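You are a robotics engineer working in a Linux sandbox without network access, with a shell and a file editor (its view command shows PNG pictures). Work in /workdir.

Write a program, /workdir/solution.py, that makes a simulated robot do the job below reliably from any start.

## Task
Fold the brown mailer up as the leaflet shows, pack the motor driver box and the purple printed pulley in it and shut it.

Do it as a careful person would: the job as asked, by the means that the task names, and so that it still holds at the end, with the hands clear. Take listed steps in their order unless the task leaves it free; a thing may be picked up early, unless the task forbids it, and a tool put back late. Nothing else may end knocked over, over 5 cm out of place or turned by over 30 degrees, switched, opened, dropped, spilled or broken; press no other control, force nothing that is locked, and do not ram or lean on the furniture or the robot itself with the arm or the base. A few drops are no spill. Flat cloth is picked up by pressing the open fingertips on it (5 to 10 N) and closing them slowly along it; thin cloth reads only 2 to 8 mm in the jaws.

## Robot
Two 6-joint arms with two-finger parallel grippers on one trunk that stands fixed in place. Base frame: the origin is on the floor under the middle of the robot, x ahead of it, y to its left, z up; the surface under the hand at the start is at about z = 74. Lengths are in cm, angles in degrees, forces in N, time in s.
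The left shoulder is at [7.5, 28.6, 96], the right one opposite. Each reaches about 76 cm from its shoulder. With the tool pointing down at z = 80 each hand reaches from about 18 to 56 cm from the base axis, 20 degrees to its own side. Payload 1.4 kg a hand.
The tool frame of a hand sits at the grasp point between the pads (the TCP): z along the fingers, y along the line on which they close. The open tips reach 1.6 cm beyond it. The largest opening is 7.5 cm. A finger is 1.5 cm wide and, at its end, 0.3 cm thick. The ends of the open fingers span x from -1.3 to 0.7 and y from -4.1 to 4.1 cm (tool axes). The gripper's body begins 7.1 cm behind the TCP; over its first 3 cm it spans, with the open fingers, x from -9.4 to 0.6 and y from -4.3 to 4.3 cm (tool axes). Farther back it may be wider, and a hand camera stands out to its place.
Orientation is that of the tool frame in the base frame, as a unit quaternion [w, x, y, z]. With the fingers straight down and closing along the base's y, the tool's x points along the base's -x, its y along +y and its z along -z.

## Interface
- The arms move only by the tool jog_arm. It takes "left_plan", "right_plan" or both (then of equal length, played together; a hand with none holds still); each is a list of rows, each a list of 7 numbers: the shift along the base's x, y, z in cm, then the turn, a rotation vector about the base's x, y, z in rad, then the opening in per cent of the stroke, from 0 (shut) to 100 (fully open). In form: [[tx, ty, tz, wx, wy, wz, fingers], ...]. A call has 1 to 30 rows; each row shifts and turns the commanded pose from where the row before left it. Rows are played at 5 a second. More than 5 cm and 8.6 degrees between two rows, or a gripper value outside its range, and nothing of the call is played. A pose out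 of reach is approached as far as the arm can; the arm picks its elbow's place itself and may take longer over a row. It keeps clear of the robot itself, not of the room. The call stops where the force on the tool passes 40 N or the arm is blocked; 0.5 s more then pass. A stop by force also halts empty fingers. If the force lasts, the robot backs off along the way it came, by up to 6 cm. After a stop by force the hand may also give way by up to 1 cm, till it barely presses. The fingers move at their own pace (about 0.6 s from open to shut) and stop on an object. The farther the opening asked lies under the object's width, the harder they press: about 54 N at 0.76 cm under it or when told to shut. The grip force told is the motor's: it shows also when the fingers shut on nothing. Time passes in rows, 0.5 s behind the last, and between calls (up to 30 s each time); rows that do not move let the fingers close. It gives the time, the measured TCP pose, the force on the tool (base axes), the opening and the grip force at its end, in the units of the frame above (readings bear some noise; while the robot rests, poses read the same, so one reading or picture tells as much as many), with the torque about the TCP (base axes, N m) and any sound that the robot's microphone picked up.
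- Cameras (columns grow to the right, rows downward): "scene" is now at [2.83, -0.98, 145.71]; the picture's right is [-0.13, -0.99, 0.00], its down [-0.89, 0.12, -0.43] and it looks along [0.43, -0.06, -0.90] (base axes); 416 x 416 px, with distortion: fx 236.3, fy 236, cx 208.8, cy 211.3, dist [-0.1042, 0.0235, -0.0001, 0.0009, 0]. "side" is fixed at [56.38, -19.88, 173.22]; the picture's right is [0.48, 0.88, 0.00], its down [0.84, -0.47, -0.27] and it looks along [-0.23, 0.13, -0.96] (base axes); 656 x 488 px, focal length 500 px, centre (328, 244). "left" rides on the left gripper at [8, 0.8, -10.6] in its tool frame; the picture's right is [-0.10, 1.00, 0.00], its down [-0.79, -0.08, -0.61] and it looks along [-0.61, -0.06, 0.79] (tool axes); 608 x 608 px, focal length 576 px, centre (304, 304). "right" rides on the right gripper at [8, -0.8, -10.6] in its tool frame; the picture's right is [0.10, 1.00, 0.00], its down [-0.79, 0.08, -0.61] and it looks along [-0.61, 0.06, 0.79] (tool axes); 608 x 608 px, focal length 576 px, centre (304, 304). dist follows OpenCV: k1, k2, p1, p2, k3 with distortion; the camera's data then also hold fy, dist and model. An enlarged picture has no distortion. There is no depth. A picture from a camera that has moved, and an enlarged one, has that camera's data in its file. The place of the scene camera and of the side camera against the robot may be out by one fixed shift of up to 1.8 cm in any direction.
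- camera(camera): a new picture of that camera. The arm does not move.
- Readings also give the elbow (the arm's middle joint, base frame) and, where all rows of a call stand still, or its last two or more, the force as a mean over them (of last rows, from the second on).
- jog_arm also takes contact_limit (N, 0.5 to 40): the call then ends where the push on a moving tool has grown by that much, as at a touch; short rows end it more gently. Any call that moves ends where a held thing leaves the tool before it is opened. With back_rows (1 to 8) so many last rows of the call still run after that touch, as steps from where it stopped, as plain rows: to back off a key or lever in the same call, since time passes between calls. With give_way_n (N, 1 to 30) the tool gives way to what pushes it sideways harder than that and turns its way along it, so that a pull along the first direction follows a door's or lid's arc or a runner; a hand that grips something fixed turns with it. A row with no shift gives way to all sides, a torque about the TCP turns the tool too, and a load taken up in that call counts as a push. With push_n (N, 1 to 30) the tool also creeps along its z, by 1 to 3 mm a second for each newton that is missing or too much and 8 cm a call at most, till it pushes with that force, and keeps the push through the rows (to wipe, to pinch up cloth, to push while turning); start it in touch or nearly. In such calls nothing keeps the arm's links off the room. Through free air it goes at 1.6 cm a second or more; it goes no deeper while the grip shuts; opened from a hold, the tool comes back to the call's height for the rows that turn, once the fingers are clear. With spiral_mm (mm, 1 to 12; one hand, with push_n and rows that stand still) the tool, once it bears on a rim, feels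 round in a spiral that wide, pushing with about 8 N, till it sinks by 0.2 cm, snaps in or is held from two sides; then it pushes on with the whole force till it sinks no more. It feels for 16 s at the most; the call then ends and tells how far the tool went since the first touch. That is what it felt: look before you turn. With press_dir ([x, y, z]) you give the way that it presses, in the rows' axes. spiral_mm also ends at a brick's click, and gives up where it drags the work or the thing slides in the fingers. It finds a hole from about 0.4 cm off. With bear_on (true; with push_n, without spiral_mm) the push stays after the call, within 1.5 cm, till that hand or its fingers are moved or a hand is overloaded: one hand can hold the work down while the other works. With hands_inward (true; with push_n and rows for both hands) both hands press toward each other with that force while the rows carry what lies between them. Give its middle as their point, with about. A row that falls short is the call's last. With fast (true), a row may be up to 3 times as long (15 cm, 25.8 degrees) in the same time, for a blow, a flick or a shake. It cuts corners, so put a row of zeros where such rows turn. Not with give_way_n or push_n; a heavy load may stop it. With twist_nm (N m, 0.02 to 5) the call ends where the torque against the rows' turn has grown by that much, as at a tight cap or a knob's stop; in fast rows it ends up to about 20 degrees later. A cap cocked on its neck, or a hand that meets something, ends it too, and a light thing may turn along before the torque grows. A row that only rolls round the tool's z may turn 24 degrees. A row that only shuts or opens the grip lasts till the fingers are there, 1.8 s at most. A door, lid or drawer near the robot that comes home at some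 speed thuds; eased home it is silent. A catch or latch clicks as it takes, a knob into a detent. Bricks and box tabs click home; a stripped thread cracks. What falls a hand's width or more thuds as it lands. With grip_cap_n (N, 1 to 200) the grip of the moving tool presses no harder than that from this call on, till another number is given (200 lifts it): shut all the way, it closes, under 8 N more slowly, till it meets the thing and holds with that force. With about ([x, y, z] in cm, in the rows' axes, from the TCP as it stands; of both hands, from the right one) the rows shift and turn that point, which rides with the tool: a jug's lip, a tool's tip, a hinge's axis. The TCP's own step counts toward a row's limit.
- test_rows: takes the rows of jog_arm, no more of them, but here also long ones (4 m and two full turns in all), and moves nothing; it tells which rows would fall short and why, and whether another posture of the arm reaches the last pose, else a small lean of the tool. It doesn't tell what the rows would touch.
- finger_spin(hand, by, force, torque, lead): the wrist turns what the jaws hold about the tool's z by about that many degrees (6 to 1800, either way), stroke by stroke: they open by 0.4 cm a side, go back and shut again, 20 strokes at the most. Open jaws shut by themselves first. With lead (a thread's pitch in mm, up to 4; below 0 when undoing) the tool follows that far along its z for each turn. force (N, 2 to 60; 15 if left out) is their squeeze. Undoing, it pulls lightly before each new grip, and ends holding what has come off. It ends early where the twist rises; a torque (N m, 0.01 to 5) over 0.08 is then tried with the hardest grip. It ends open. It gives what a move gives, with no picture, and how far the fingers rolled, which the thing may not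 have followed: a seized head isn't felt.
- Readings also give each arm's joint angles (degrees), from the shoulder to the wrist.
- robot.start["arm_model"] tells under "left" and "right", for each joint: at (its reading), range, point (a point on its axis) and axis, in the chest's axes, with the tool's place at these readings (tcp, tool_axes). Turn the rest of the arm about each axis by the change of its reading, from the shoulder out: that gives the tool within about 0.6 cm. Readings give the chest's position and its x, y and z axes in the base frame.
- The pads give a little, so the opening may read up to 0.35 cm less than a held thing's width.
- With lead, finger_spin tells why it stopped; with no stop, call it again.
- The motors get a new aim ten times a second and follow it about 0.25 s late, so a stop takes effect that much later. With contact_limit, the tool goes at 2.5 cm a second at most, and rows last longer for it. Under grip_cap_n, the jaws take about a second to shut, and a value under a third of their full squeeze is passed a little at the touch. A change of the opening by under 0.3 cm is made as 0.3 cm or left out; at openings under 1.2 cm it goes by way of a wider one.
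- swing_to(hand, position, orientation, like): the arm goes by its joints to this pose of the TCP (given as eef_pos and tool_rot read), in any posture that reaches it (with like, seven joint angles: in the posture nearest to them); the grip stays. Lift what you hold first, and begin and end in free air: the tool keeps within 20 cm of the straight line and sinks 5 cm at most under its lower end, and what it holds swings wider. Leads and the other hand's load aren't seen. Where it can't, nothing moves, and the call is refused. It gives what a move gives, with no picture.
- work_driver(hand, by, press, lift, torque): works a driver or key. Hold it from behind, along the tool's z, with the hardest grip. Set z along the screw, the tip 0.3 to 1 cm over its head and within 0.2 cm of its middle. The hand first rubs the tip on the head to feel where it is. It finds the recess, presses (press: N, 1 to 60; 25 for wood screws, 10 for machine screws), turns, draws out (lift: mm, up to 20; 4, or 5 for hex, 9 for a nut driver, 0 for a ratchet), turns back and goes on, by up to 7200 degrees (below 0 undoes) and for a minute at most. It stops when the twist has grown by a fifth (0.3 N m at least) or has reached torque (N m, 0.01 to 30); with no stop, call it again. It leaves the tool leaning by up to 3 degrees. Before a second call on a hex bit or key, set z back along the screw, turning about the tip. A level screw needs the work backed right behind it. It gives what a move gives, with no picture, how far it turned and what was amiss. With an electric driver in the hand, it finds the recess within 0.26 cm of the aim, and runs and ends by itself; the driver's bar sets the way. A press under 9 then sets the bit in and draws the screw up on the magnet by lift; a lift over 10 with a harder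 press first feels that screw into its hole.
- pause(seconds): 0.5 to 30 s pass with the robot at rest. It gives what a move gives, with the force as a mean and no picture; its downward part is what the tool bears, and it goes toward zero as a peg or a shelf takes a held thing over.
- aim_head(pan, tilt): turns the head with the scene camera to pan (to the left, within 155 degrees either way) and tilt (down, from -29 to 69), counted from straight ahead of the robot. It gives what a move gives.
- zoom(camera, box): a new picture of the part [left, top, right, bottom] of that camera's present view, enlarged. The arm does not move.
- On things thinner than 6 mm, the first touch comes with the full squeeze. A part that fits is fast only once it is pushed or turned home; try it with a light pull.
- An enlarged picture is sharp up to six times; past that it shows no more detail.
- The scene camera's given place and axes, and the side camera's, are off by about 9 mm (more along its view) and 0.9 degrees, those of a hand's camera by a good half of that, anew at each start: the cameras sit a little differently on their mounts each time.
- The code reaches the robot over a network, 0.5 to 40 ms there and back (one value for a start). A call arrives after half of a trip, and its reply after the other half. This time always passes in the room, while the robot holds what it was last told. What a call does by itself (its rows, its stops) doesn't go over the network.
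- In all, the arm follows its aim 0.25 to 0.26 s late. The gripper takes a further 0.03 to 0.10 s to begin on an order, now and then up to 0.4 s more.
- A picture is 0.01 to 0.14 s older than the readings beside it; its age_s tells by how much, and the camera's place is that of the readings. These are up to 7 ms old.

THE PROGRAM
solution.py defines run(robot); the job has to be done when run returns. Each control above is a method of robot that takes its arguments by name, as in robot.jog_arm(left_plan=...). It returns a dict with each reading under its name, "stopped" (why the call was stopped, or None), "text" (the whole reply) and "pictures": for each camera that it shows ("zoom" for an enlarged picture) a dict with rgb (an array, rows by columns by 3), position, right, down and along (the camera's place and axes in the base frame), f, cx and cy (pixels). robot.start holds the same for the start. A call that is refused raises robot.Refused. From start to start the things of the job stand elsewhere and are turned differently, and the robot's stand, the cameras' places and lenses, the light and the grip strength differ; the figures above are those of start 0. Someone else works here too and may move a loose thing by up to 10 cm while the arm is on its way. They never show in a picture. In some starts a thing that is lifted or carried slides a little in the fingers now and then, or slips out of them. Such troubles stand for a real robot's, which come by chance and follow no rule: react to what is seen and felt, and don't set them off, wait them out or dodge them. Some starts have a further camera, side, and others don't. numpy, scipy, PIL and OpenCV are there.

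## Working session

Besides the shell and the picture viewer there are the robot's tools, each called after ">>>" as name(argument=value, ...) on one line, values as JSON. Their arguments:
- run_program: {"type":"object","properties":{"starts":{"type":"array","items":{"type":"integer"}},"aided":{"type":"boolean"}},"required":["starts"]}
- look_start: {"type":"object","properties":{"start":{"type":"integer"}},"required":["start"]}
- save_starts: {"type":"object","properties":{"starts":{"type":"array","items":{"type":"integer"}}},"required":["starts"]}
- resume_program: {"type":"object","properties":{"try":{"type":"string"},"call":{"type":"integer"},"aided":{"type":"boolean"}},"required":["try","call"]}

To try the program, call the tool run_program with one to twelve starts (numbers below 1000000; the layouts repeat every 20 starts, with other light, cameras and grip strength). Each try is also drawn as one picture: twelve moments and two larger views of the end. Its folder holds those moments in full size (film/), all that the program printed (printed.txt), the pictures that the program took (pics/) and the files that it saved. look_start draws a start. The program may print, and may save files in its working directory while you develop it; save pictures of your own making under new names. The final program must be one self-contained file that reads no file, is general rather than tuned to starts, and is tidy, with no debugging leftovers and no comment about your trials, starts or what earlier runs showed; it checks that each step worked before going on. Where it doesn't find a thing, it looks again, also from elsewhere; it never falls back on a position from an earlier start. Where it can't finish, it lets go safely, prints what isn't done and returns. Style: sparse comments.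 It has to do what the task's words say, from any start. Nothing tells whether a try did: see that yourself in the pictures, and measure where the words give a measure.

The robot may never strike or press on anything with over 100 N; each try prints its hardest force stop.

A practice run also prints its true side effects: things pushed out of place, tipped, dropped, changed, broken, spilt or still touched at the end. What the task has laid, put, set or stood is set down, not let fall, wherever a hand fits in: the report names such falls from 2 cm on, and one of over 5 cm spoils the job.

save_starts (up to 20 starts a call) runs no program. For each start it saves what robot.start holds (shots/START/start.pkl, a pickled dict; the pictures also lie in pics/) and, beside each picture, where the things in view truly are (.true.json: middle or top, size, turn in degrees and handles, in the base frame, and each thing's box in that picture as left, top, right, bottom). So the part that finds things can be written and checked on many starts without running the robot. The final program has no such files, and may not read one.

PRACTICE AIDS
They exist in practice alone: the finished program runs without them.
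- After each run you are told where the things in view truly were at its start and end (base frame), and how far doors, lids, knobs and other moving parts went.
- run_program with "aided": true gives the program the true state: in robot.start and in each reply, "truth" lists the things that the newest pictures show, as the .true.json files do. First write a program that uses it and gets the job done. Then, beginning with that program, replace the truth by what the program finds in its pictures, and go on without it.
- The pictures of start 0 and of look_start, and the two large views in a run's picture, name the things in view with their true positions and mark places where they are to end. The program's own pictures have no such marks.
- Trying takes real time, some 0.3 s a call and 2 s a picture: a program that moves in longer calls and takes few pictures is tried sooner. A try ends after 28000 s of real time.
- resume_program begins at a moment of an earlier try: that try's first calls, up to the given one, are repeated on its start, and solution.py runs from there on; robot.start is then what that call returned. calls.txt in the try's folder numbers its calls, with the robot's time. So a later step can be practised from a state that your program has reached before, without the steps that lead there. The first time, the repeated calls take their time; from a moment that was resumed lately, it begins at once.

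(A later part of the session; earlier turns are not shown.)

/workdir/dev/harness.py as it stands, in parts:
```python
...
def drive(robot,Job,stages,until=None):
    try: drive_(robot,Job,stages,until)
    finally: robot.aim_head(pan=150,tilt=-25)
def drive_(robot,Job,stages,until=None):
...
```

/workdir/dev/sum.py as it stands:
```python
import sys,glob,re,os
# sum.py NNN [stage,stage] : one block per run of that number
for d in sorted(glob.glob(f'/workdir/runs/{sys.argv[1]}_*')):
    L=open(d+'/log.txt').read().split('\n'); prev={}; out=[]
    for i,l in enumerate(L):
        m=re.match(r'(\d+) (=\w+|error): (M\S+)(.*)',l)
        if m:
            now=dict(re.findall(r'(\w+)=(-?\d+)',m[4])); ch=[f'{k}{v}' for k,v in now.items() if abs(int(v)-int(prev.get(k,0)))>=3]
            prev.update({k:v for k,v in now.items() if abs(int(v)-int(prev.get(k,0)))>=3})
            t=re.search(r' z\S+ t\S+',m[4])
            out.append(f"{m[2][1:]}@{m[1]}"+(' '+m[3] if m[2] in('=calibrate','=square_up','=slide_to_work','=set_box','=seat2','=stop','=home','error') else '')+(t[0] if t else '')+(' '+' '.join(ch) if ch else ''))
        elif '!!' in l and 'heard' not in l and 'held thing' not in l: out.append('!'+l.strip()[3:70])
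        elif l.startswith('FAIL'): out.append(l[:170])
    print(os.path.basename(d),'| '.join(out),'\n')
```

>>> run_program(starts=[0,3,5,12,14,18], aided=true)

```text
start 0: the program ran to its end; ended at 554 s after 374 calls; force stops 0; side effects: none; picture: runs/076_start0/film.png
truly, at the start (base frame, cm): brown mailer middle [30.0, -4.5, 74.1], turned -104.0 degrees; motor driver box middle [47.5, 23.6, 74.9], turned 25.0 degrees; brown mailer inside top [30.4, -4.6, 74.3], turned -104.0 degrees; purple printed pulley middle [46.8, -41.5, 74.8], turned -176.0 degrees; brown mailer right back ear middle [35.2, -17.5, 74.1], turned to 0.0 degrees (shut 90.0, open 0.0); brown mailer right lid wing middle [43.6, -18.6, 74.1], turned to 0.0 degrees (shut 90.0, open 0.0); brown mailer right inner wall middle [25.4, -22.7, 74.1], turned to 0.0 degrees (shut 90.0, open 0.0); brown mailer right wall top middle [26.2, -19.6, 74.1], turned to 0.0 degrees (shut 90.0, open 0.0); brown mailer right outer wall middle [27.0, -16.4, 74.1], turned to -0.0 degrees (shut 90.0, open 0.0); brown mailer left front ear middle [24.8, 8.5, 74.1], turned to -0.0 degrees (shut 90.0, open 0.0); brown mailer left outer wall middle [33.0, 7.4, 74.1], turned to -0.0 degrees (shut 90.0, open 0.0); brown mailer left wall top middle [33.8, 10.6, 74.1], turned to 0.0 degrees (shut 90.0, open 0.0); brown mailer front wall middle [21.9, -2.5, 74.1], turned to 0.0 degrees (shut 90.0, open 0.0); brown mailer left inner wall middle [34.6, 13.8, 74.1], turned to 0.0 degrees (shut 90.0, open 0.0); brown mailer left back ear middle [40.7, 4.5, 74.1], turned to 0.0 degrees (shut 90.0, open 0.0); brown mailer lid middle [46.1, -8.5, 74.1], turned to -0.0 degrees (shut 90.0,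 open 0.0)
truly, at the end (base frame, cm): brown mailer middle [35.4, -0.7, 74.1], turned -89.0 degrees; motor driver box middle [36.0, 3.2, 75.2], turned -1.0 degrees; brown mailer inside top [35.8, -0.7, 74.3], turned -89.0 degrees; purple printed pulley middle [35.3, -4.0, 75.1], turned -165.0 degrees; brown mailer right wall top middle [35.5, -9.7, 80.1], turned to 80.2 degrees (shut 90.0, open 0.0); brown mailer right back ear middle [38.5, -9.7, 76.9], turned to 89.5 degrees (shut 90.0, open 0.0); brown mailer right lid wing middle [35.6, -8.9, 77.7], turned to 89.0 degrees (shut 90.0, open 0.0); brown mailer right outer wall middle [35.5, -10.1, 77.1], turned to 89.6 degrees (shut 90.0, open 0.0); brown mailer right inner wall middle [35.5, -9.4, 77.3], turned to 99.0 degrees (shut 90.0, open 0.0); brown mailer left wall top middle [35.3, 8.3, 80.1], turned to 80.2 degrees (shut 90.0, open 0.0); brown mailer right front ear middle [32.5, -9.8, 77.0], turned to 89.5 degrees (shut 90.0, open 0.0); brown mailer back wall middle [40.7, -0.6, 77.1], turned to 91.3 degrees (shut 90.0, open 0.0); brown mailer lid middle [35.4, -0.7, 79.8], turned to 91.2 degrees (shut 90.0, open 0.0); brown mailer left outer wall middle [35.3, 8.6, 77.1], turned to 89.6 degrees (shut 90.0, open 0.0); brown mailer left front ear middle [32.2, 8.3, 77.0], turned to 89.5 degrees (shut 90.0, open 0.0); brown mailer left lid wing middle [35.4, 7.5, 77.7], turned to 89.0 degrees (shut 90.0, open 0.0)
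truly, parts that move: brown mailer right back ear turns from 90 (shut) to 0 (open) degrees: 0 at the start, -50.9 to 159.1 on the way, 89.5 at the end; brown mailer right lid wing turns from 90 (shut) to 0 (open) degrees: 0 at the start, -20.9 to 165.8 on the way, 89 at the end; brown mailer right inner wall turns from 90 (shut) to 0 (open) degrees: 0 at the start, 0 to 111.4 on the way, 99 at the end; brown mailer right wall top turns from 90 (shut) to 0 (open) degrees: 0 at the start, 0 to 93.9 on the way, 80.2 at the end; brown mailer right outer wall turns from 90 (shut) to 0 (open) degrees: -0 at the start, -0 to 90.4 on the way, 89.6 at the end; brown mailer left front ear turns from 90 (shut) to 0 (open) degrees: -0 at the start, -0.6 to 160.5 on the way, 89.5 at the end; brown mailer left outer wall turns from 90 (shut) to 0 (open) degrees: -0 at the start, -0 to 90.4 on the way, 89.6 at the end; brown mailer left wall top turns from 90 (shut) to 0 (open) degrees: 0 at the start, -0.2 to 99.2 on the way, 80.2 at the end

start 3: the program ran to its end; ended at 340 s after 228 calls; force stops 0; side effects: post box right side is still touched; post box right inner is still touched; post box left side is still touched; post box left inner is still touched; picture: runs/076_start3/film.png
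truly, at the start (base frame, cm): brown mailer middle [30.6, 7.0, 74.1], turned -103.0 degrees; motor driver box middle [47.5, 45.5, 74.9], turned 92.0 degrees; brown mailer inside top [31.0, 6.9, 74.3], turned -103.0 degrees; purple printed pulley middle [45.7, -17.6, 74.8], turned 167.0 degrees; teal t-shirt middle [56.9, -37.0, 77.5], its own corners (two of the hem, then the upper outer ends) [[48.8, -36.6, 74.2], [56.4, -34.7, 74.1], [58.5, -46.9, 74.1], [50.8, -29.7, 74.3]], the middle of its top edge [66.1, -42.3, 74.2], 17% lying open; brown mailer left inner wall middle [34.9, 25.3, 74.1], turned to 0.0 degrees (shut 90.0, open 0.0); brown mailer left front ear middle [25.2, 20.0, 74.1], turned to -0.0 degrees (shut 90.0, open 0.0); brown mailer left wall top middle [34.2, 22.2, 74.1], turned to 0.0 degrees (shut 90.0, open 0.0); napkin middle [54.6, 58.8, 76.2], its own corners [[44.9, 60.8, 75.0], [49.1, 50.5, 74.1], [51.6, 51.9, 74.1], [65.3, 68.3, 74.1]], 23% lying open; brown mailer right inner wall middle [26.2, -11.3, 74.1], turned to 0.0 degrees (shut 90.0, open 0.0); brown mailer left outer wall middle [33.4, 19.0, 74.1], turned to -0.0 degrees (shut 90.0, open 0.0); brown mailer right wall top middle [27.0, -8.1, 74.1], turned to 0.0 degrees (shut 90.0, open 0.0); brown mailer right lid wing middle [44.3, -6.9, 74.1], turned to 0.0 degrees (shut 90.0, open 0.0); brown mailer right back ear middle [36.0, -5.9, 74.1], turned to 0.0 degrees (shut 90.0, open 0.0)
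truly, at the end (base frame, cm): brown mailer middle [36.6, 7.9, 74.1], turned -90.0 degrees; motor driver box middle [47.5, 45.5, 74.9], turned 92.0 degrees; brown mailer inside top [37.0, 7.9, 74.3], turned -90.0 degrees; purple printed pulley middle [45.7, -17.6, 74.8], turned 167.0 degrees; brown mailer left inner wall middle [36.6, 16.6, 77.3], turned to 99.7 degrees (shut 90.0, open 0.0); brown mailer left outer wall middle [36.6, 17.2, 77.1], turned to 90.2 degrees (shut 90.0, open 0.0); brown mailer right wall top middle [36.6, -1.1, 80.0], turned to 99.4 degrees (shut 90.0, open 0.0); brown mailer right inner wall middle [36.6, 1.1, 77.7], turned to 40.0 degrees (shut 90.0, open 0.0); brown mailer left front ear middle [33.5, 16.9, 77.0], turned to 89.7 degrees (shut 90.0, open 0.0); brown mailer left wall top middle [36.6, 16.8, 80.1], turned to 80.7 degrees (shut 90.0, open 0.0); brown mailer right outer wall middle [36.6, -1.4, 77.1], turned to 90.4 degrees (shut 90.0, open 0.0); brown mailer right front ear middle [33.5, -1.1, 77.0], turned to 90.0 degrees (shut 90.0, open 0.0); brown mailer left back ear middle [39.7, 16.9, 77.0], turned to 89.7 degrees (shut 90.0, open 0.0); brown mailer right back ear middle [39.7, -1.1, 77.0], turned to 90.0 degrees (shut 90.0, open 0.0); brown mailer front wall middle [31.2, 7.9, 77.1], turned to 88.8 degrees (shut 90.0, open 0.0); brown mailer right lid wing middle [42.4, -2.5, 85.3], turned to 0.1 degrees (shut 90.0, open 0.0)
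truly, parts that move: brown mailer left inner wall turns from 90 (shut) to 0 (open) degrees: 0 at the start, -0.1 to 112 on the way, 99.7 at the end; brown mailer left front ear turns from 90 (shut) to 0 (open) degrees: -0 at the start, -0 to 160.6 on the way, 89.7 at the end; brown mailer left wall top turns from 90 (shut) to 0 (open) degrees: 0 at the start, 0 to 99.1 on the way, 80.7 at the end; brown mailer right inner wall turns from 90 (shut) to 0 (open) degrees: 0 at the start, 0 to 40 on the way, 40 at the end; brown mailer left outer wall turns from 90 (shut) to 0 (open) degrees: -0 at the start, -0.1 to 90.4 on the way, 90.2 at the end; brown mailer right wall top turns from 90 (shut) to 0 (open) degrees: 0 at the start, -0.2 to 99.5 on the way, 99.4 at the end; brown mailer right lid wing turns from 90 (shut) to 0 (open) degrees: 0 at the start, 0 to 0.1 on the way, 0.1 at the end; brown mailer right back ear turns from 90 (shut) to 0 (open) degrees: 0 at the start, -56 to 159.3 on the way, 90 at the end

start 5: the program ran to its end; ended at 359 s after 229 calls; force stops 0; side effects: post box right side is still touched; post box right inner is still touched; post box left side is still touched; post box left inner is still touched; picture: runs/076_start5/film.png
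truly, at the start (base frame, cm): brown mailer middle [35.8, 8.4, 74.1], turned -66.0 degrees; motor driver box middle [47.6, 39.5, 74.9], turned 67.0 degrees; brown mailer inside top [36.2, 8.5, 74.3], turned -66.0 degrees; purple printed pulley middle [51.0, -24.0, 74.8], turned 170.0 degrees; teal t-shirt middle [61.9, -42.0, 77.5], its own corners (two of the hem, then the upper outer ends) [[53.8, -41.6, 74.2], [61.4, -39.7, 74.1], [63.5, -51.9, 74.1], [55.8, -34.7, 74.3]], the middle of its top edge [71.1, -47.3, 74.2], 17% lying open; brown mailer left inner wall middle [28.3, 25.6, 74.1], turned to 0.0 degrees (shut 90.0, open 0.0); brown mailer left wall top middle [29.6, 22.6, 74.1], turned to 0.0 degrees (shut 90.0, open 0.0); brown mailer left outer wall middle [30.9, 19.6, 74.1], turned to -0.0 degrees (shut 90.0, open 0.0); brown mailer left back ear middle [38.8, 22.1, 74.1], turned to 0.0 degrees (shut 90.0, open 0.0); brown mailer left front ear middle [23.7, 15.5, 74.1], turned to -0.0 degrees (shut 90.0, open 0.0); brown mailer left lid wing middle [46.9, 24.5, 74.1], turned to 0.0 degrees (shut 90.0, open 0.0); napkin middle [59.6, 53.8, 76.2], its own corners [[49.9, 55.8, 75.0], [54.1, 45.5, 74.1], [56.6, 46.9, 74.1], [70.3, 63.3, 74.1]], 23% lying open; brown mailer right inner wall middle [43.4, -8.9, 74.1], turned to 0.0 degrees (shut 90.0, open 0.0)
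truly, at the end (base frame, cm): brown mailer middle [37.2, 7.6, 74.1], turned -90.0 degrees; motor driver box middle [47.6, 39.5, 74.9], turned 67.0 degrees; brown mailer inside top [37.6, 7.6, 74.3], turned -90.0 degrees; purple printed pulley middle [51.0, -24.0, 74.8], turned 170.0 degrees; brown mailer left inner wall middle [37.2, 16.2, 77.3], turned to 100.0 degrees (shut 90.0, open 0.0); brown mailer left outer wall middle [37.2, 16.9, 77.1], turned to 90.4 degrees (shut 90.0, open 0.0); brown mailer right inner wall middle [37.3, 0.7, 77.8], turned to 43.0 degrees (shut 90.0, open 0.0); brown mailer left front ear middle [34.1, 16.6, 77.0], turned to 89.9 degrees (shut 90.0, open 0.0); brown mailer right wall top middle [37.3, -1.5, 80.0], turned to 98.0 degrees (shut 90.0, open 0.0); brown mailer right outer wall middle [37.3, -1.8, 77.1], turned to 88.5 degrees (shut 90.0, open 0.0); brown mailer left wall top middle [37.2, 16.5, 80.1], turned to 80.4 degrees (shut 90.0, open 0.0); brown mailer right front ear middle [34.2, -1.4, 77.0], turned to 89.4 degrees (shut 90.0, open 0.0); brown mailer right back ear middle [40.4, -1.4, 77.0], turned to 89.3 degrees (shut 90.0, open 0.0); brown mailer left back ear middle [40.3, 16.6, 77.0], turned to 90.0 degrees (shut 90.0, open 0.0); brown mailer front wall middle [31.8, 7.6, 77.1], turned to 88.4 degrees (shut 90.0, open 0.0); brown mailer right lid wing middle [43.1, -2.8, 85.3], turned to 0.1 degrees (shut 90.0, open 0.0)
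truly, parts that move: brown mailer left inner wall turns from 90 (shut) to 0 (open) degrees: 0 at the start, 0 to 119.3 on the way, 100 at the end; brown mailer left wall top turns from 90 (shut) to 0 (open) degrees: 0 at the start, 0 to 95.1 on the way, 80.4 at the end; brown mailer left outer wall turns from 90 (shut) to 0 (open) degrees: -0 at the start, -0.2 to 90.5 on the way, 90.4 at the end; brown mailer left back ear turns from 90 (shut) to 0 (open) degrees: 0 at the start, -50.7 to 155.7 on the way, 90 at the end; brown mailer left front ear turns from 90 (shut) to 0 (open) degrees: -0 at the start, -0 to 160.6 on the way, 89.9 at the end; brown mailer left lid wing turns from 90 (shut) to 0 (open) degrees: 0 at the start, -19.3 to 47.8 on the way, 1 at the end; brown mailer right inner wall turns from 90 (shut) to 0 (open) degrees: 0 at the start, 0 to 50.7 on the way, 43 at the end; brown mailer back wall turns from 90 (shut) to 0 (open) degrees: -0 at the start, -0 to 155.8 on the way, 88.3 at the end

start 12: the program ran to its end; ended at 128 s after 81 calls; force stops 0; side effects: none; picture: runs/076_start12/film.png
truly, at the start (base frame, cm): brown mailer middle [40.8, 1.6, 74.1], turned -110.0 degrees; motor driver box middle [51.8, 31.0, 74.9], turned 36.0 degrees; brown mailer inside top [41.1, 1.5, 74.3], turned -110.0 degrees; purple printed pulley middle [54.3, -26.8, 74.8], turned -155.0 degrees; brown mailer right front ear middle [29.2, -6.3, 74.1], turned to -0.0 degrees (shut 90.0, open 0.0); brown mailer right wall top middle [35.5, -13.0, 74.1], turned to 0.0 degrees (shut 90.0, open 0.0); brown mailer right outer wall middle [36.6, -9.9, 74.1], turned to -0.0 degrees (shut 90.0, open 0.0); brown mailer right inner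 wall middle [34.4, -16.1, 74.1], turned to 0.0 degrees (shut 90.0, open 0.0); brown mailer right back ear middle [44.6, -11.8, 74.1], turned to 0.0 degrees (shut 90.0, open 0.0); brown mailer left front ear middle [36.9, 15.1, 74.1], turned to -0.0 degrees (shut 90.0, open 0.0); brown mailer front wall middle [32.9, 4.5, 74.1], turned to 0.0 degrees (shut 90.0, open 0.0); brown mailer left outer wall middle [44.9, 13.2, 74.1], turned to -0.0 degrees (shut 90.0, open 0.0); brown mailer back wall middle [48.6, -1.2, 74.1], turned to -0.0 degrees (shut 90.0, open 0.0); brown mailer left wall top middle [46.0, 16.3, 74.1], turned to 0.0 degrees (shut 90.0, open 0.0); brown mailer left inner wall middle [47.1, 19.3, 74.1], turned to 0.0 degrees (shut 90.0, open 0.0); brown mailer right lid wing middle [52.9, -13.7, 74.1], turned to 0.0 degrees (shut 90.0, open 0.0)
truly, at the end (base frame, cm): brown mailer middle [31.4, 1.7, 74.2], turned -96.0 degrees; motor driver box middle [51.8, 31.0, 74.9], turned 36.0 degrees; brown mailer inside top [31.8, 1.7, 74.3], turned -96.0 degrees; purple printed pulley middle [54.3, -26.8, 74.8], turned -155.0 degrees; brown mailer left inner wall middle [33.4, 20.4, 74.2], turned to -0.0 degrees (shut 90.0, open 0.0); brown mailer left wall top middle [33.1, 17.2, 74.2], turned to 0.1 degrees (shut 90.0, open 0.0); brown mailer right inner wall middle [29.4, -17.0, 74.2], turned to -0.0 degrees (shut 90.0, open 0.0); brown mailer left front ear middle [24.4, 13.9, 74.2], turned to 0.0 degrees (shut 90.0, open 0.0); brown mailer left outer wall middle [32.7, 13.9, 74.2], turned to -0.0 degrees (shut 90.0, open 0.0); brown mailer right wall top middle [29.7, -13.8, 74.2], turned to 0.1 degrees (shut 90.0, open 0.0); brown mailer left back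 ear middle [40.8, 12.1, 74.2], turned to 0.0 degrees (shut 90.0, open 0.0); brown mailer right outer wall middle [30.1, -10.5, 74.2], turned to 0.0 degrees (shut 90.0, open 0.0); brown mailer right front ear middle [22.0, -8.7, 74.2], turned to 0.0 degrees (shut 90.0, open 0.0); brown mailer right back ear middle [38.3, -10.5, 74.2], turned to 0.0 degrees (shut 90.0, open 0.0); brown mailer left lid wing middle [49.0, 10.2, 74.2], turned to 0.0 degrees (shut 90.0, open 0.0); brown mailer front wall middle [23.1, 2.6, 74.2], turned to 0.0 degrees (shut 90.0, open 0.0)
truly, parts that move: brown mailer right front ear turns from 90 (shut) to 0 (open) degrees: -0 at the start, -0 to -0 on the way, 0 at the end; brown mailer right wall top turns from 90 (shut) to 0 (open) degrees: 0 at the start, 0 to 0.1 on the way, 0.1 at the end; brown mailer right outer wall turns from 90 (shut) to 0 (open) degrees: -0 at the start, -0 to -0 on the way, 0 at the end; brown mailer right inner wall turns from 90 (shut) to 0 (open) degrees: 0 at the start, 0 to 0 on the way, -0 at the end; brown mailer right back ear turns from 90 (shut) to 0 (open) degrees: 0 at the start, 0 to 0 on the way, 0 at the end; brown mailer left front ear turns from 90 (shut) to 0 (open) degrees: -0 at the start, -0 to -0 on the way, 0 at the end; brown mailer front wall turns from 90 (shut) to 0 (open) degrees: 0 at the start, 0 to 0 on the way, 0 at the end; brown mailer left outer wall turns from 90 (shut) to 0 (open) degrees: -0 at the start, -0 to -0 on the way, -0 at the end

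start 14: the program ran to its end; ended at 263 s after 170 calls; force stops 0; side effects: none; picture: runs/076_start14/film.png
truly, at the start (base frame, cm): brown mailer middle [39.6, 1.4, 74.1], turned -73.0 degrees; motor driver box middle [48.8, 35.6, 74.9], turned -36.0 degrees; brown mailer inside top [39.9, 1.5, 74.3], turned -73.0 degrees; purple printed pulley middle [54.1, -23.8, 74.8], turned -164.0 degrees; teal t-shirt middle [66.9, -42.0, 77.5], its own corners (two of the hem, then the upper outer ends) [[58.8, -41.6, 74.2], [66.4, -39.8, 74.1], [68.5, -51.9, 74.1], [60.8, -34.7, 74.3]], the middle of its top edge [76.1, -47.3, 74.2], 17% lying open; brown mailer left inner wall middle [34.1, 19.4, 74.1], turned to 0.0 degrees (shut 90.0, open 0.0); brown mailer right inner wall middle [45.0, -16.7, 74.1], turned to 0.0 degrees (shut 90.0, open 0.0); brown mailer left wall top middle [35.1, 16.3, 74.1], turned to 0.0 degrees (shut 90.0, open 0.0); brown mailer right wall top middle [44.0, -13.6, 74.1], turned to 0.0 degrees (shut 90.0, open 0.0); brown mailer right front ear middle [35.0, -11.9, 74.1], turned to -0.0 degrees (shut 90.0, open 0.0); brown mailer left outer wall middle [36.0, 13.1, 74.1], turned to -0.0 degrees (shut 90.0, open 0.0)
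truly, at the end (base frame, cm): brown mailer middle [31.1, 5.7, 74.2], turned -85.0 degrees; motor driver box middle [48.8, 35.6, 74.9], turned -36.0 degrees; brown mailer inside top [31.5, 5.7, 74.3], turned -85.0 degrees; purple printed pulley middle [54.1, -23.8, 74.8], turned -164.0 degrees; brown mailer back wall middle [39.5, 6.4, 74.1], turned to 0.0 degrees (shut 90.0, open 0.0); brown mailer left lid wing middle [46.8, 17.4, 74.2], turned to 0.0 degrees (shut 90.0, open 0.0); brown mailer right outer wall middle [32.2, -6.6, 74.2], turned to 0.0 degrees (shut 90.0, open 0.0); brown mailer right back ear middle [40.3, -5.0, 74.2], turned to 0.1 degrees (shut 90.0, open 0.0); brown mailer front wall middle [22.8, 5.0, 74.2], turned to 0.0 degrees (shut 90.0, open 0.0); brown mailer left back ear middle [38.3, 17.7, 74.2], turned to 0.0 degrees (shut 90.0, open 0.0); brown mailer right wall top middle [32.4, -9.9, 74.2], turned to 0.1 degrees (shut 90.0, open 0.0); brown mailer right front ear middle [23.9, -6.4, 74.2], turned to 0.0 degrees (shut 90.0, open 0.0); brown mailer lid middle [47.6, 7.1, 74.2], turned to 0.0 degrees (shut 90.0, open 0.0); brown mailer right inner wall middle [32.7, -13.1, 74.2], turned to -0.0 degrees (shut 90.0, open 0.0); brown mailer right lid wing middle [48.5, -3.2, 74.2], turned to 0.2 degrees (shut 90.0, open 0.0); brown mailer left outer wall middle [30.1, 17.9, 74.2], turned to -0.0 degrees (shut 90.0, open 0.0)
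truly, parts that move: brown mailer left inner wall turns from 90 (shut) to 0 (open) degrees: 0 at the start, 0 to 0 on the way, -0 at the end; brown mailer right inner wall turns from 90 (shut) to 0 (open) degrees: 0 at the start, 0 to 0 on the way, -0 at the end; brown mailer left wall top turns from 90 (shut) to 0 (open) degrees: 0 at the start, 0 to 0.1 on the way, 0.1 at the end; brown mailer right wall top turns from 90 (shut) to 0 (open) degrees: 0 at the start, 0 to 0.1 on the way, 0.1 at the end; brown mailer right front ear turns from 90 (shut) to 0 (open) degrees: -0 at the start, -0 to -0 on the way, 0 at the end; brown mailer left outer wall turns from 90 (shut) to 0 (open) degrees: -0 at the start, -0 to -0 on the way, -0 at the end; brown mailer left front ear turns from 90 (shut) to 0 (open) degrees: -0 at the start, -0 to -0 on the way, 0 at the end; brown mailer left back ear turns from 90 (shut) to 0 (open) degrees: 0 at the start, 0 to 0 on the way, 0 at the end

start 18: the program ran to its end; ended at 325 s after 203 calls; force stops 1, the hardest at 69 N; side effects: none; picture: runs/076_start18/film.png
truly, at the start (base frame, cm): brown mailer middle [32.0, -2.1, 74.1], turned -119.0 degrees; motor driver box middle [41.3, 27.0, 74.9], turned -141.0 degrees; brown mailer inside top [32.3, -2.3, 74.3], turned -119.0 degrees; purple printed pulley middle [44.2, -35.9, 74.8], turned -170.0 degrees; brown mailer left front ear middle [30.4, 11.8, 74.1], turned to -0.0 degrees (shut 90.0, open 0.0); brown mailer right back ear middle [33.6, -16.0, 74.1], turned to 0.0 degrees (shut 90.0, open 0.0); brown mailer right lid wing middle [41.4, -19.3, 74.1], turned to 0.0 degrees (shut 90.0, open 0.0); brown mailer left outer wall middle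 [38.0, 8.6, 74.1], turned to -0.0 degrees (shut 90.0, open 0.0); brown mailer left wall top middle [39.6, 11.5, 74.1], turned to 0.0 degrees (shut 90.0, open 0.0); brown mailer left inner wall middle [41.2, 14.3, 74.1], turned to 0.0 degrees (shut 90.0, open 0.0); brown mailer right outer wall middle [25.9, -12.8, 74.1], turned to -0.0 degrees (shut 90.0, open 0.0); brown mailer back wall middle [39.3, -6.2, 74.1], turned to -0.0 degrees (shut 90.0, open 0.0); brown mailer right wall top middle [24.3, -15.7, 74.1], turned to 0.0 degrees (shut 90.0, open 0.0); brown mailer front wall middle [24.7, 2.0, 74.1], turned to 0.0 degrees (shut 90.0, open 0.0); brown mailer lid middle [46.4, -10.2, 74.1], turned to -0.0 degrees (shut 90.0, open 0.0); brown mailer right inner wall middle [22.8, -18.5, 74.1], turned to 0.0 degrees (shut 90.0, open 0.0)
truly, at the end (base frame, cm): brown mailer middle [34.6, 3.7, 74.1], turned -94.0 degrees; motor driver box middle [41.7, 29.4, 74.9], turned -150.0 degrees; brown mailer inside top [35.0, 3.7, 74.3], turned -94.0 degrees; purple printed pulley middle [44.2, -35.9, 74.8], turned -170.0 degrees; brown mailer front wall middle [26.3, 4.3, 74.2], turned to 0.3 degrees (shut 90.0, open 0.0); brown mailer right inner wall middle [33.2, -15.1, 74.2], turned to -0.0 degrees (shut 90.0, open 0.0); brown mailer back wall middle [40.0, 3.3, 77.1], turned to 89.2 degrees (shut 90.0, open 0.0); brown mailer right wall top middle [33.4, -11.9, 74.2], turned to 0.0 degrees (shut 90.0, open 0.0); brown mailer left front ear middle [27.3, 15.6, 74.2], turned to 1.0 degrees (shut 90.0, open 0.0); brown mailer left outer wall middle [35.5, 15.9, 74.2], turned to 0.0 degrees (shut 90.0, open 0.0); brown mailer lid middle [40.0, 3.3, 85.3], turned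 to 1.2 degrees (shut 90.0, open 0.0); brown mailer right front ear middle [25.5, -7.0, 74.2], turned to 0.5 degrees (shut 90.0, open 0.0); brown mailer right outer wall middle [33.7, -8.6, 74.2], turned to 0.0 degrees (shut 90.0, open 0.0); brown mailer left back ear middle [41.7, 14.4, 77.0], turned to -21.8 degrees (shut 90.0, open 0.0); brown mailer right back ear middle [40.0, -8.0, 77.0], turned to -21.1 degrees (shut 90.0, open 0.0); brown mailer left wall top middle [35.8, 19.2, 74.2], turned to 0.0 degrees (shut 90.0, open 0.0)
truly, parts that move: brown mailer left front ear turns from 90 (shut) to 0 (open) degrees: -0 at the start, -0 to 1.6 on the way, 1 at the end; brown mailer right back ear turns from 90 (shut) to 0 (open) degrees: 0 at the start, -51.7 to 0 on the way, -21.1 at the end; brown mailer right lid wing turns from 90 (shut) to 0 (open) degrees: 0 at the start, -19.3 to 92 on the way, 42.1 at the end; brown mailer left outer wall turns from 90 (shut) to 0 (open) degrees: -0 at the start, -0 to 2.5 on the way, 0 at the end; brown mailer left wall top turns from 90 (shut) to 0 (open) degrees: 0 at the start, -0.1 to 1.4 on the way, 0 at the end; brown mailer left inner wall turns from 90 (shut) to 0 (open) degrees: 0 at the start, 0 to 1 on the way, 0.1 at the end; brown mailer right outer wall turns from 90 (shut) to 0 (open) degrees: -0 at the start, -0.2 to 0.8 on the way, 0 at the end; brown mailer back wall turns from 90 (shut) to 0 (open) degrees: -0 at the start, -0 to 156.1 on the way, 89.2 at the end
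```

```bash
cd /workdir && python3 dev/sum.py 076 | cut -c1-1500
```

```text
076_start0 calibrate@55 M30.0,-4.5,-14| lanes@56| square_up@66 M30.2,-7.3,-3| take_wing@86 Rwing48| slide_to_work@96 M34.4,-6.5,-3 back28 lid5 Rwing24| crease_back@114 back92 Lbe-28 lid11 Rbe-28| raise_front@131 back80 front87 Lbe-15 lid8 Rbe-22 Rwing-2| set_box@135 M36.8,-7.1,-1| ears1@153 Rbe82 Rfe83| nudge1@158 back91| raise1@168 back86 Rbe88 Rfe88 Rinner6 Router80 Rtop7| roll1@180 Rinner99 Router90 Rtop80| seat1@187 back90 front90| change_hands@197 back87 lid2| ears2@215 Lbe82 Lfe82| raise2@225 Lbe88 Lfe88 Linner6 Louter78 Ltop7| roll2@238 Linner99 Louter90 Ltop80| seat2@247 M36.5,-4.4,8| pack1@267 lid5| pack2@283 lid2| wing1@297 Lwing49| sq1@303 back90 Lwing87 lid5| wing2@321 lid8 Rwing49| sq2@327 Rwing87| stop@336 M35.1,-0.7,1| tuck@345 lid5 tuck37| entry@363 lid61 tuck120| !371 ['right OOR: row 4 (row 4: joint 4 at its end (1 is at the shou| home@373 M35.4,-0.7,1 lid91 tuck88 

076_start12 !25 ["left OOR: row 3 (row 3: the arm can't take that pose from this| !46 ['right OOR: row 2 (row 2: joint 4 at its end (1 is at the shoul| calibrate@47 M40.8,1.6,-20| lanes@48| FAIL square_up41 Failed('the blank could not be laid straight') 

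076_start14 !31 ['left OOR: row 2 (row 2: joint 4 at its end (1 is at the should| calibrate@51 M39.6,1.4,17| lanes@52| square_up@70 M31.2,5.7,5| FAIL take_wing95 Failed("the lid's wing could not be lifted") 

076_start18 calibrate@53 M32.0,-2.1,-29| lanes@54| square_up@72 M31.0,-4.1,-6| take_wing@141 Rwing48| slide_to_work@151 M35.3,-3.4,-3 back30 Rwing36| crease_back@169 back90 Lbe-29 Rbe-29| raise_front@186 back86 Lbe-22 Rbe-21| set_box@190 M35.4,-3.3,-3| !202 ['stopped in row 3 (right hand): the force on the tool passed i| FAIL ears19 ears43 sweep_ear35 Failed('an arm was stopped: stopped in row 3 (right hand): the force on the tool passed its limit at 69 N (the readings are from after the  

076_start3 calibrate@55 M30.6,7.0,-13| lanes@56| square_up@66 M30.3,8.0,-4| take_wing@85 Lwing48| slide_to_work@95 M34.5,7.1,4 back30 Lwing24| crease_back@113 back91 Lbe-32 Rbe-32| raise_front@130 back84 front88 Lbe-22 Rbe-19| set_box@134 M36.9,8.0,1| ears1@152 back81 Lbe81 Lfe82| nudge1@157 back91| raise1@167 back86 Lbe88 Lfe89 Linner6 Louter81 Ltop7| roll1@179 Linner100 Louter90 Ltop79| seat1@186| change_hands@196| ears2@214 back89 Rbe82 Rfe83| raise2@224 Rfe88 Rinner6 Router80 Rtop7| !227 ['right OOR: row 2 (row 2: the arm would meet the other arm; sh| FAIL roll216 roll_side88 Failed('an arm was stopped: out of reach') 

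076_start5 calibrate@49 M35.8,8.4,24| lanes@50| square_up@68 M31.6,8.1,6| take_wing@86 Lwing48| slide_to_work@96 M34.6,7.2,4 back29 Lwing24| crease_back@114 back90 Lbe-29 Rbe-29| raise_front@131 back86 front86 Lbe-21 Rbe-17| set_box@135 M37.5,7.7,2 z0.1 t2| ears1@153 back78 Lbe80 Lfe83| nudge1@158 back90| raise1@168 back84 Lbe88 Lfe88 Linner6 Louter80 Ltop7| roll1@180 Linner103 Louter90 Ltop76| seat1@187 back88 Linner99 Ltop80| change_hands@197| ears2@215 Rbe81 Rfe84| raise2@225 Rbe88 Rfe88 Rinner6 Router80 Rtop6| !228 ['right OOR: row 2 (row 2: the arm would meet the other arm; sh| FAIL roll216 roll_side88 Failed('an arm was stopped: out of reach') 
```

```bash
cd /workdir && sed -i 's/    finally: robot.aim_head(pan=150,tilt=-25)/    finally: pass/' dev/harness.py; for s in 14 18; do grep -h 'pry_wi' runs/076_start$s/log.txt | sed 's/| [lr] 1[56]\.[0-9],-\?[45]\.[0-9],[^|]*$//' | cut -c1-120 | head -11; echo; done; grep -h pry_wi runs/076_start3/log.txt | sed 's/| [lr] 1[56]\.[0-9],-\?[45]\.[0-9],[^|]*$//' | cut -c1-120; grep -h -B3 -A1 '!! 22[78]' runs/076_start3/log.txt | cut -c1-170
```

```text
75 pry_wi52: | l 17.5,12.5,0.4 e0.2,-0.1,0.7 r0,-1,-0 F-1,0,1 w4.5 f+/T-0.2 
76 pry_wi53: | l 16.4,1.9,3.3 e-0.0,0.0,0.4 r1,-1,0 F5,-2,-2 w4.5  
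77 pry_wi56: | l 16.5,1.6,4.7 e-0.2,0.0,-0.2 r1,-0,0 F0,-0,-2 w4.5  
78 pry_wi56: | l 16.5,1.7,5.2 e-0.2,-0.0,-0.2 r1,-0,0 F1,-0,-1 w4.5  
79 pry_wi56: | l 16.8,3.0,5.2 e-0.2,-0.4,0.1 r0,-0,-0 F3,-1,-1 w4.5  
80 pry_wi56: | l 16.9,3.7,5.4 e-0.2,-0.3,0.1 r0,-0,-0 F-1,-1,0 w4.5  
81 pry_wi56: | l 16.9,4.5,5.3 e-0.3,-0.3,-0.0 r0,0,-0 F-2,0,-1 w4.5  
82 pry_wi56: | l 16.9,4.4,5.7 e-0.3,-0.2,-0.0 r1,-0,-0 F-0,-0,-1 w4.5  
83 pry_wi61: | l 17.8,11.8,3.8 e0.1,-0.4,0.6 r0,-1,-0 F-4,0,0 w4.5  
100 pry_wi52: | l 17.3,12.4,0.4 e-0.0,-0.2,0.7 r0,-1,-0 F-0,-1,0 w4.5 f+/T-0.2 
101 pry_wi53: | l 16.3,1.9,3.4 e-0.1,0.1,0.5 r1,-1,-0 F-1,1,1 w4.5  

77 pry_wi52: | r 17.3,-12.5,0.2 e0.0,0.2,0.5 r0,-1,-0 F-1,-0,3 w4.5 f+/T-0.4 
78 pry_wi53: | r 16.6,-2.3,3.1 e-0.1,-0.2,-0.0 r-1,0,-0 F4,2,-1 w4.5  
79 pry_wi56: | r 16.7,-1.9,4.5 e-0.3,-0.2,-0.6 r-1,0,-0 F3,1,-2 w4.5  
80 pry_wi56: | r 16.6,-2.1,5.0 e-0.3,-0.1,-0.6 r-0,0,-0 F0,-1,-0 w4.5  
81 pry_wi56: | r 16.8,-3.6,5.0 e-0.4,0.1,-0.3 r-0,1,0 F-7,-2,0 w4.5  
82 pry_wi56: | r 17.0,-4.0,5.3 e-0.3,0.1,-0.4 r-0,0,0 F8,2,-1 w4.5  
83 pry_wi56: | r 17.0,-4.7,5.4 e-0.3,0.2,-0.2 r-0,1,0 F5,1,-2 w4.5  
84 pry_wi56: | r 17.1,-4.9,5.4 e-0.2,0.1,-0.4 r0,0,-0 F2,1,-0 w4.5  
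85 pry_wi56: | r 17.0,-5.0,5.6 e-0.3,0.0,-0.5 r-0,1,-0 F-5,-1,-0 w4.5  
86 pry_wi61: | r 17.6,-12.1,3.3 e-0.2,0.1,0.1 r0,-0,-0 F-5,-0,2 w4.5  
103 pry_wi52: | r 17.3,-12.5,0.2 e-0.0,0.1,0.5 r0,-0,0 F-3,-2,4 w4.6 f+/T-0.4 

71 pry_wi52: | l 17.3,12.6,0.5 e-0.0,0.1,0.9 r-0,-0,0 F-8,1,3 w4.5 f+/T-0.1 
72 pry_wi53: | l 17.1,9.7,0.8 e0.9,7.9,-1.3 r14,-1,2 F1,17,2 w4.7 f+/T-0.0 f+/Lwing*@0 
73 pry_wi56: Lwing=8 | l 17.1,9.7,1.6 e0.6,8.1,-2.6 r15,-1,2 F-1,17,-0 w4.7 f+/Lwing*@0 
74 pry_wi56: Lwing=24 | l 17.1,9.3,2.8 e0.6,7.8,-1.9 r15,-0,2 F-0,16,2 w4.7 f+/Lwing0.1@0 
75 pry_wi56: Lwing=44 | l 17.1,8.6,4.3 e0.2,4.7,-0.1 r9,1,2 F8,8,3 w4.6 f+/Lwing0.2@0 
76 pry_wi61: Lwing=20 | l 17.4,11.8,3.9 e-0.3,-0.4,-0.2 r-0,1,-0 F-7,0,-0 w4.5  
CK raise2 call 224 clock 332 real 24
225 roll_s86: Rbe=90 Rinner=12 Router=90 Rtop=73 | r -0.5,-7.3,5.8 e0.0,-0.2,0.2 r-0,0,0 F-2,-3,2 w5.8 f-/Rinner*@0
226 roll_s87: M36.6,7.9,0 Rinner=31 Rtop=100 | r -0.2,-7.3,3.7 e0.3,0.6,0.8 r1,-1,0 F-1,-4,3 w4.1 f+/Rfear0.2@1 f+/Rbear0.3@0 f+/Router*@1 f+/Rtop*@2 f-/Rinner0.1@0
   !! 227 ['right OOR: row 2 (row 2: the arm would meet the other arm; short by 0.6 cm and 4
227 roll_s88: Rinner=40 | r -0.1,-7.5,3.5 e0.0,0.0,0.0 r0,0,0 F-2,-3,4 w3.7 f+/Rfear0.1@1 f+/Rbear0.2@0 f+/Router*@1 f+/Rtop*@2 f-/Rinner0.2@0
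```

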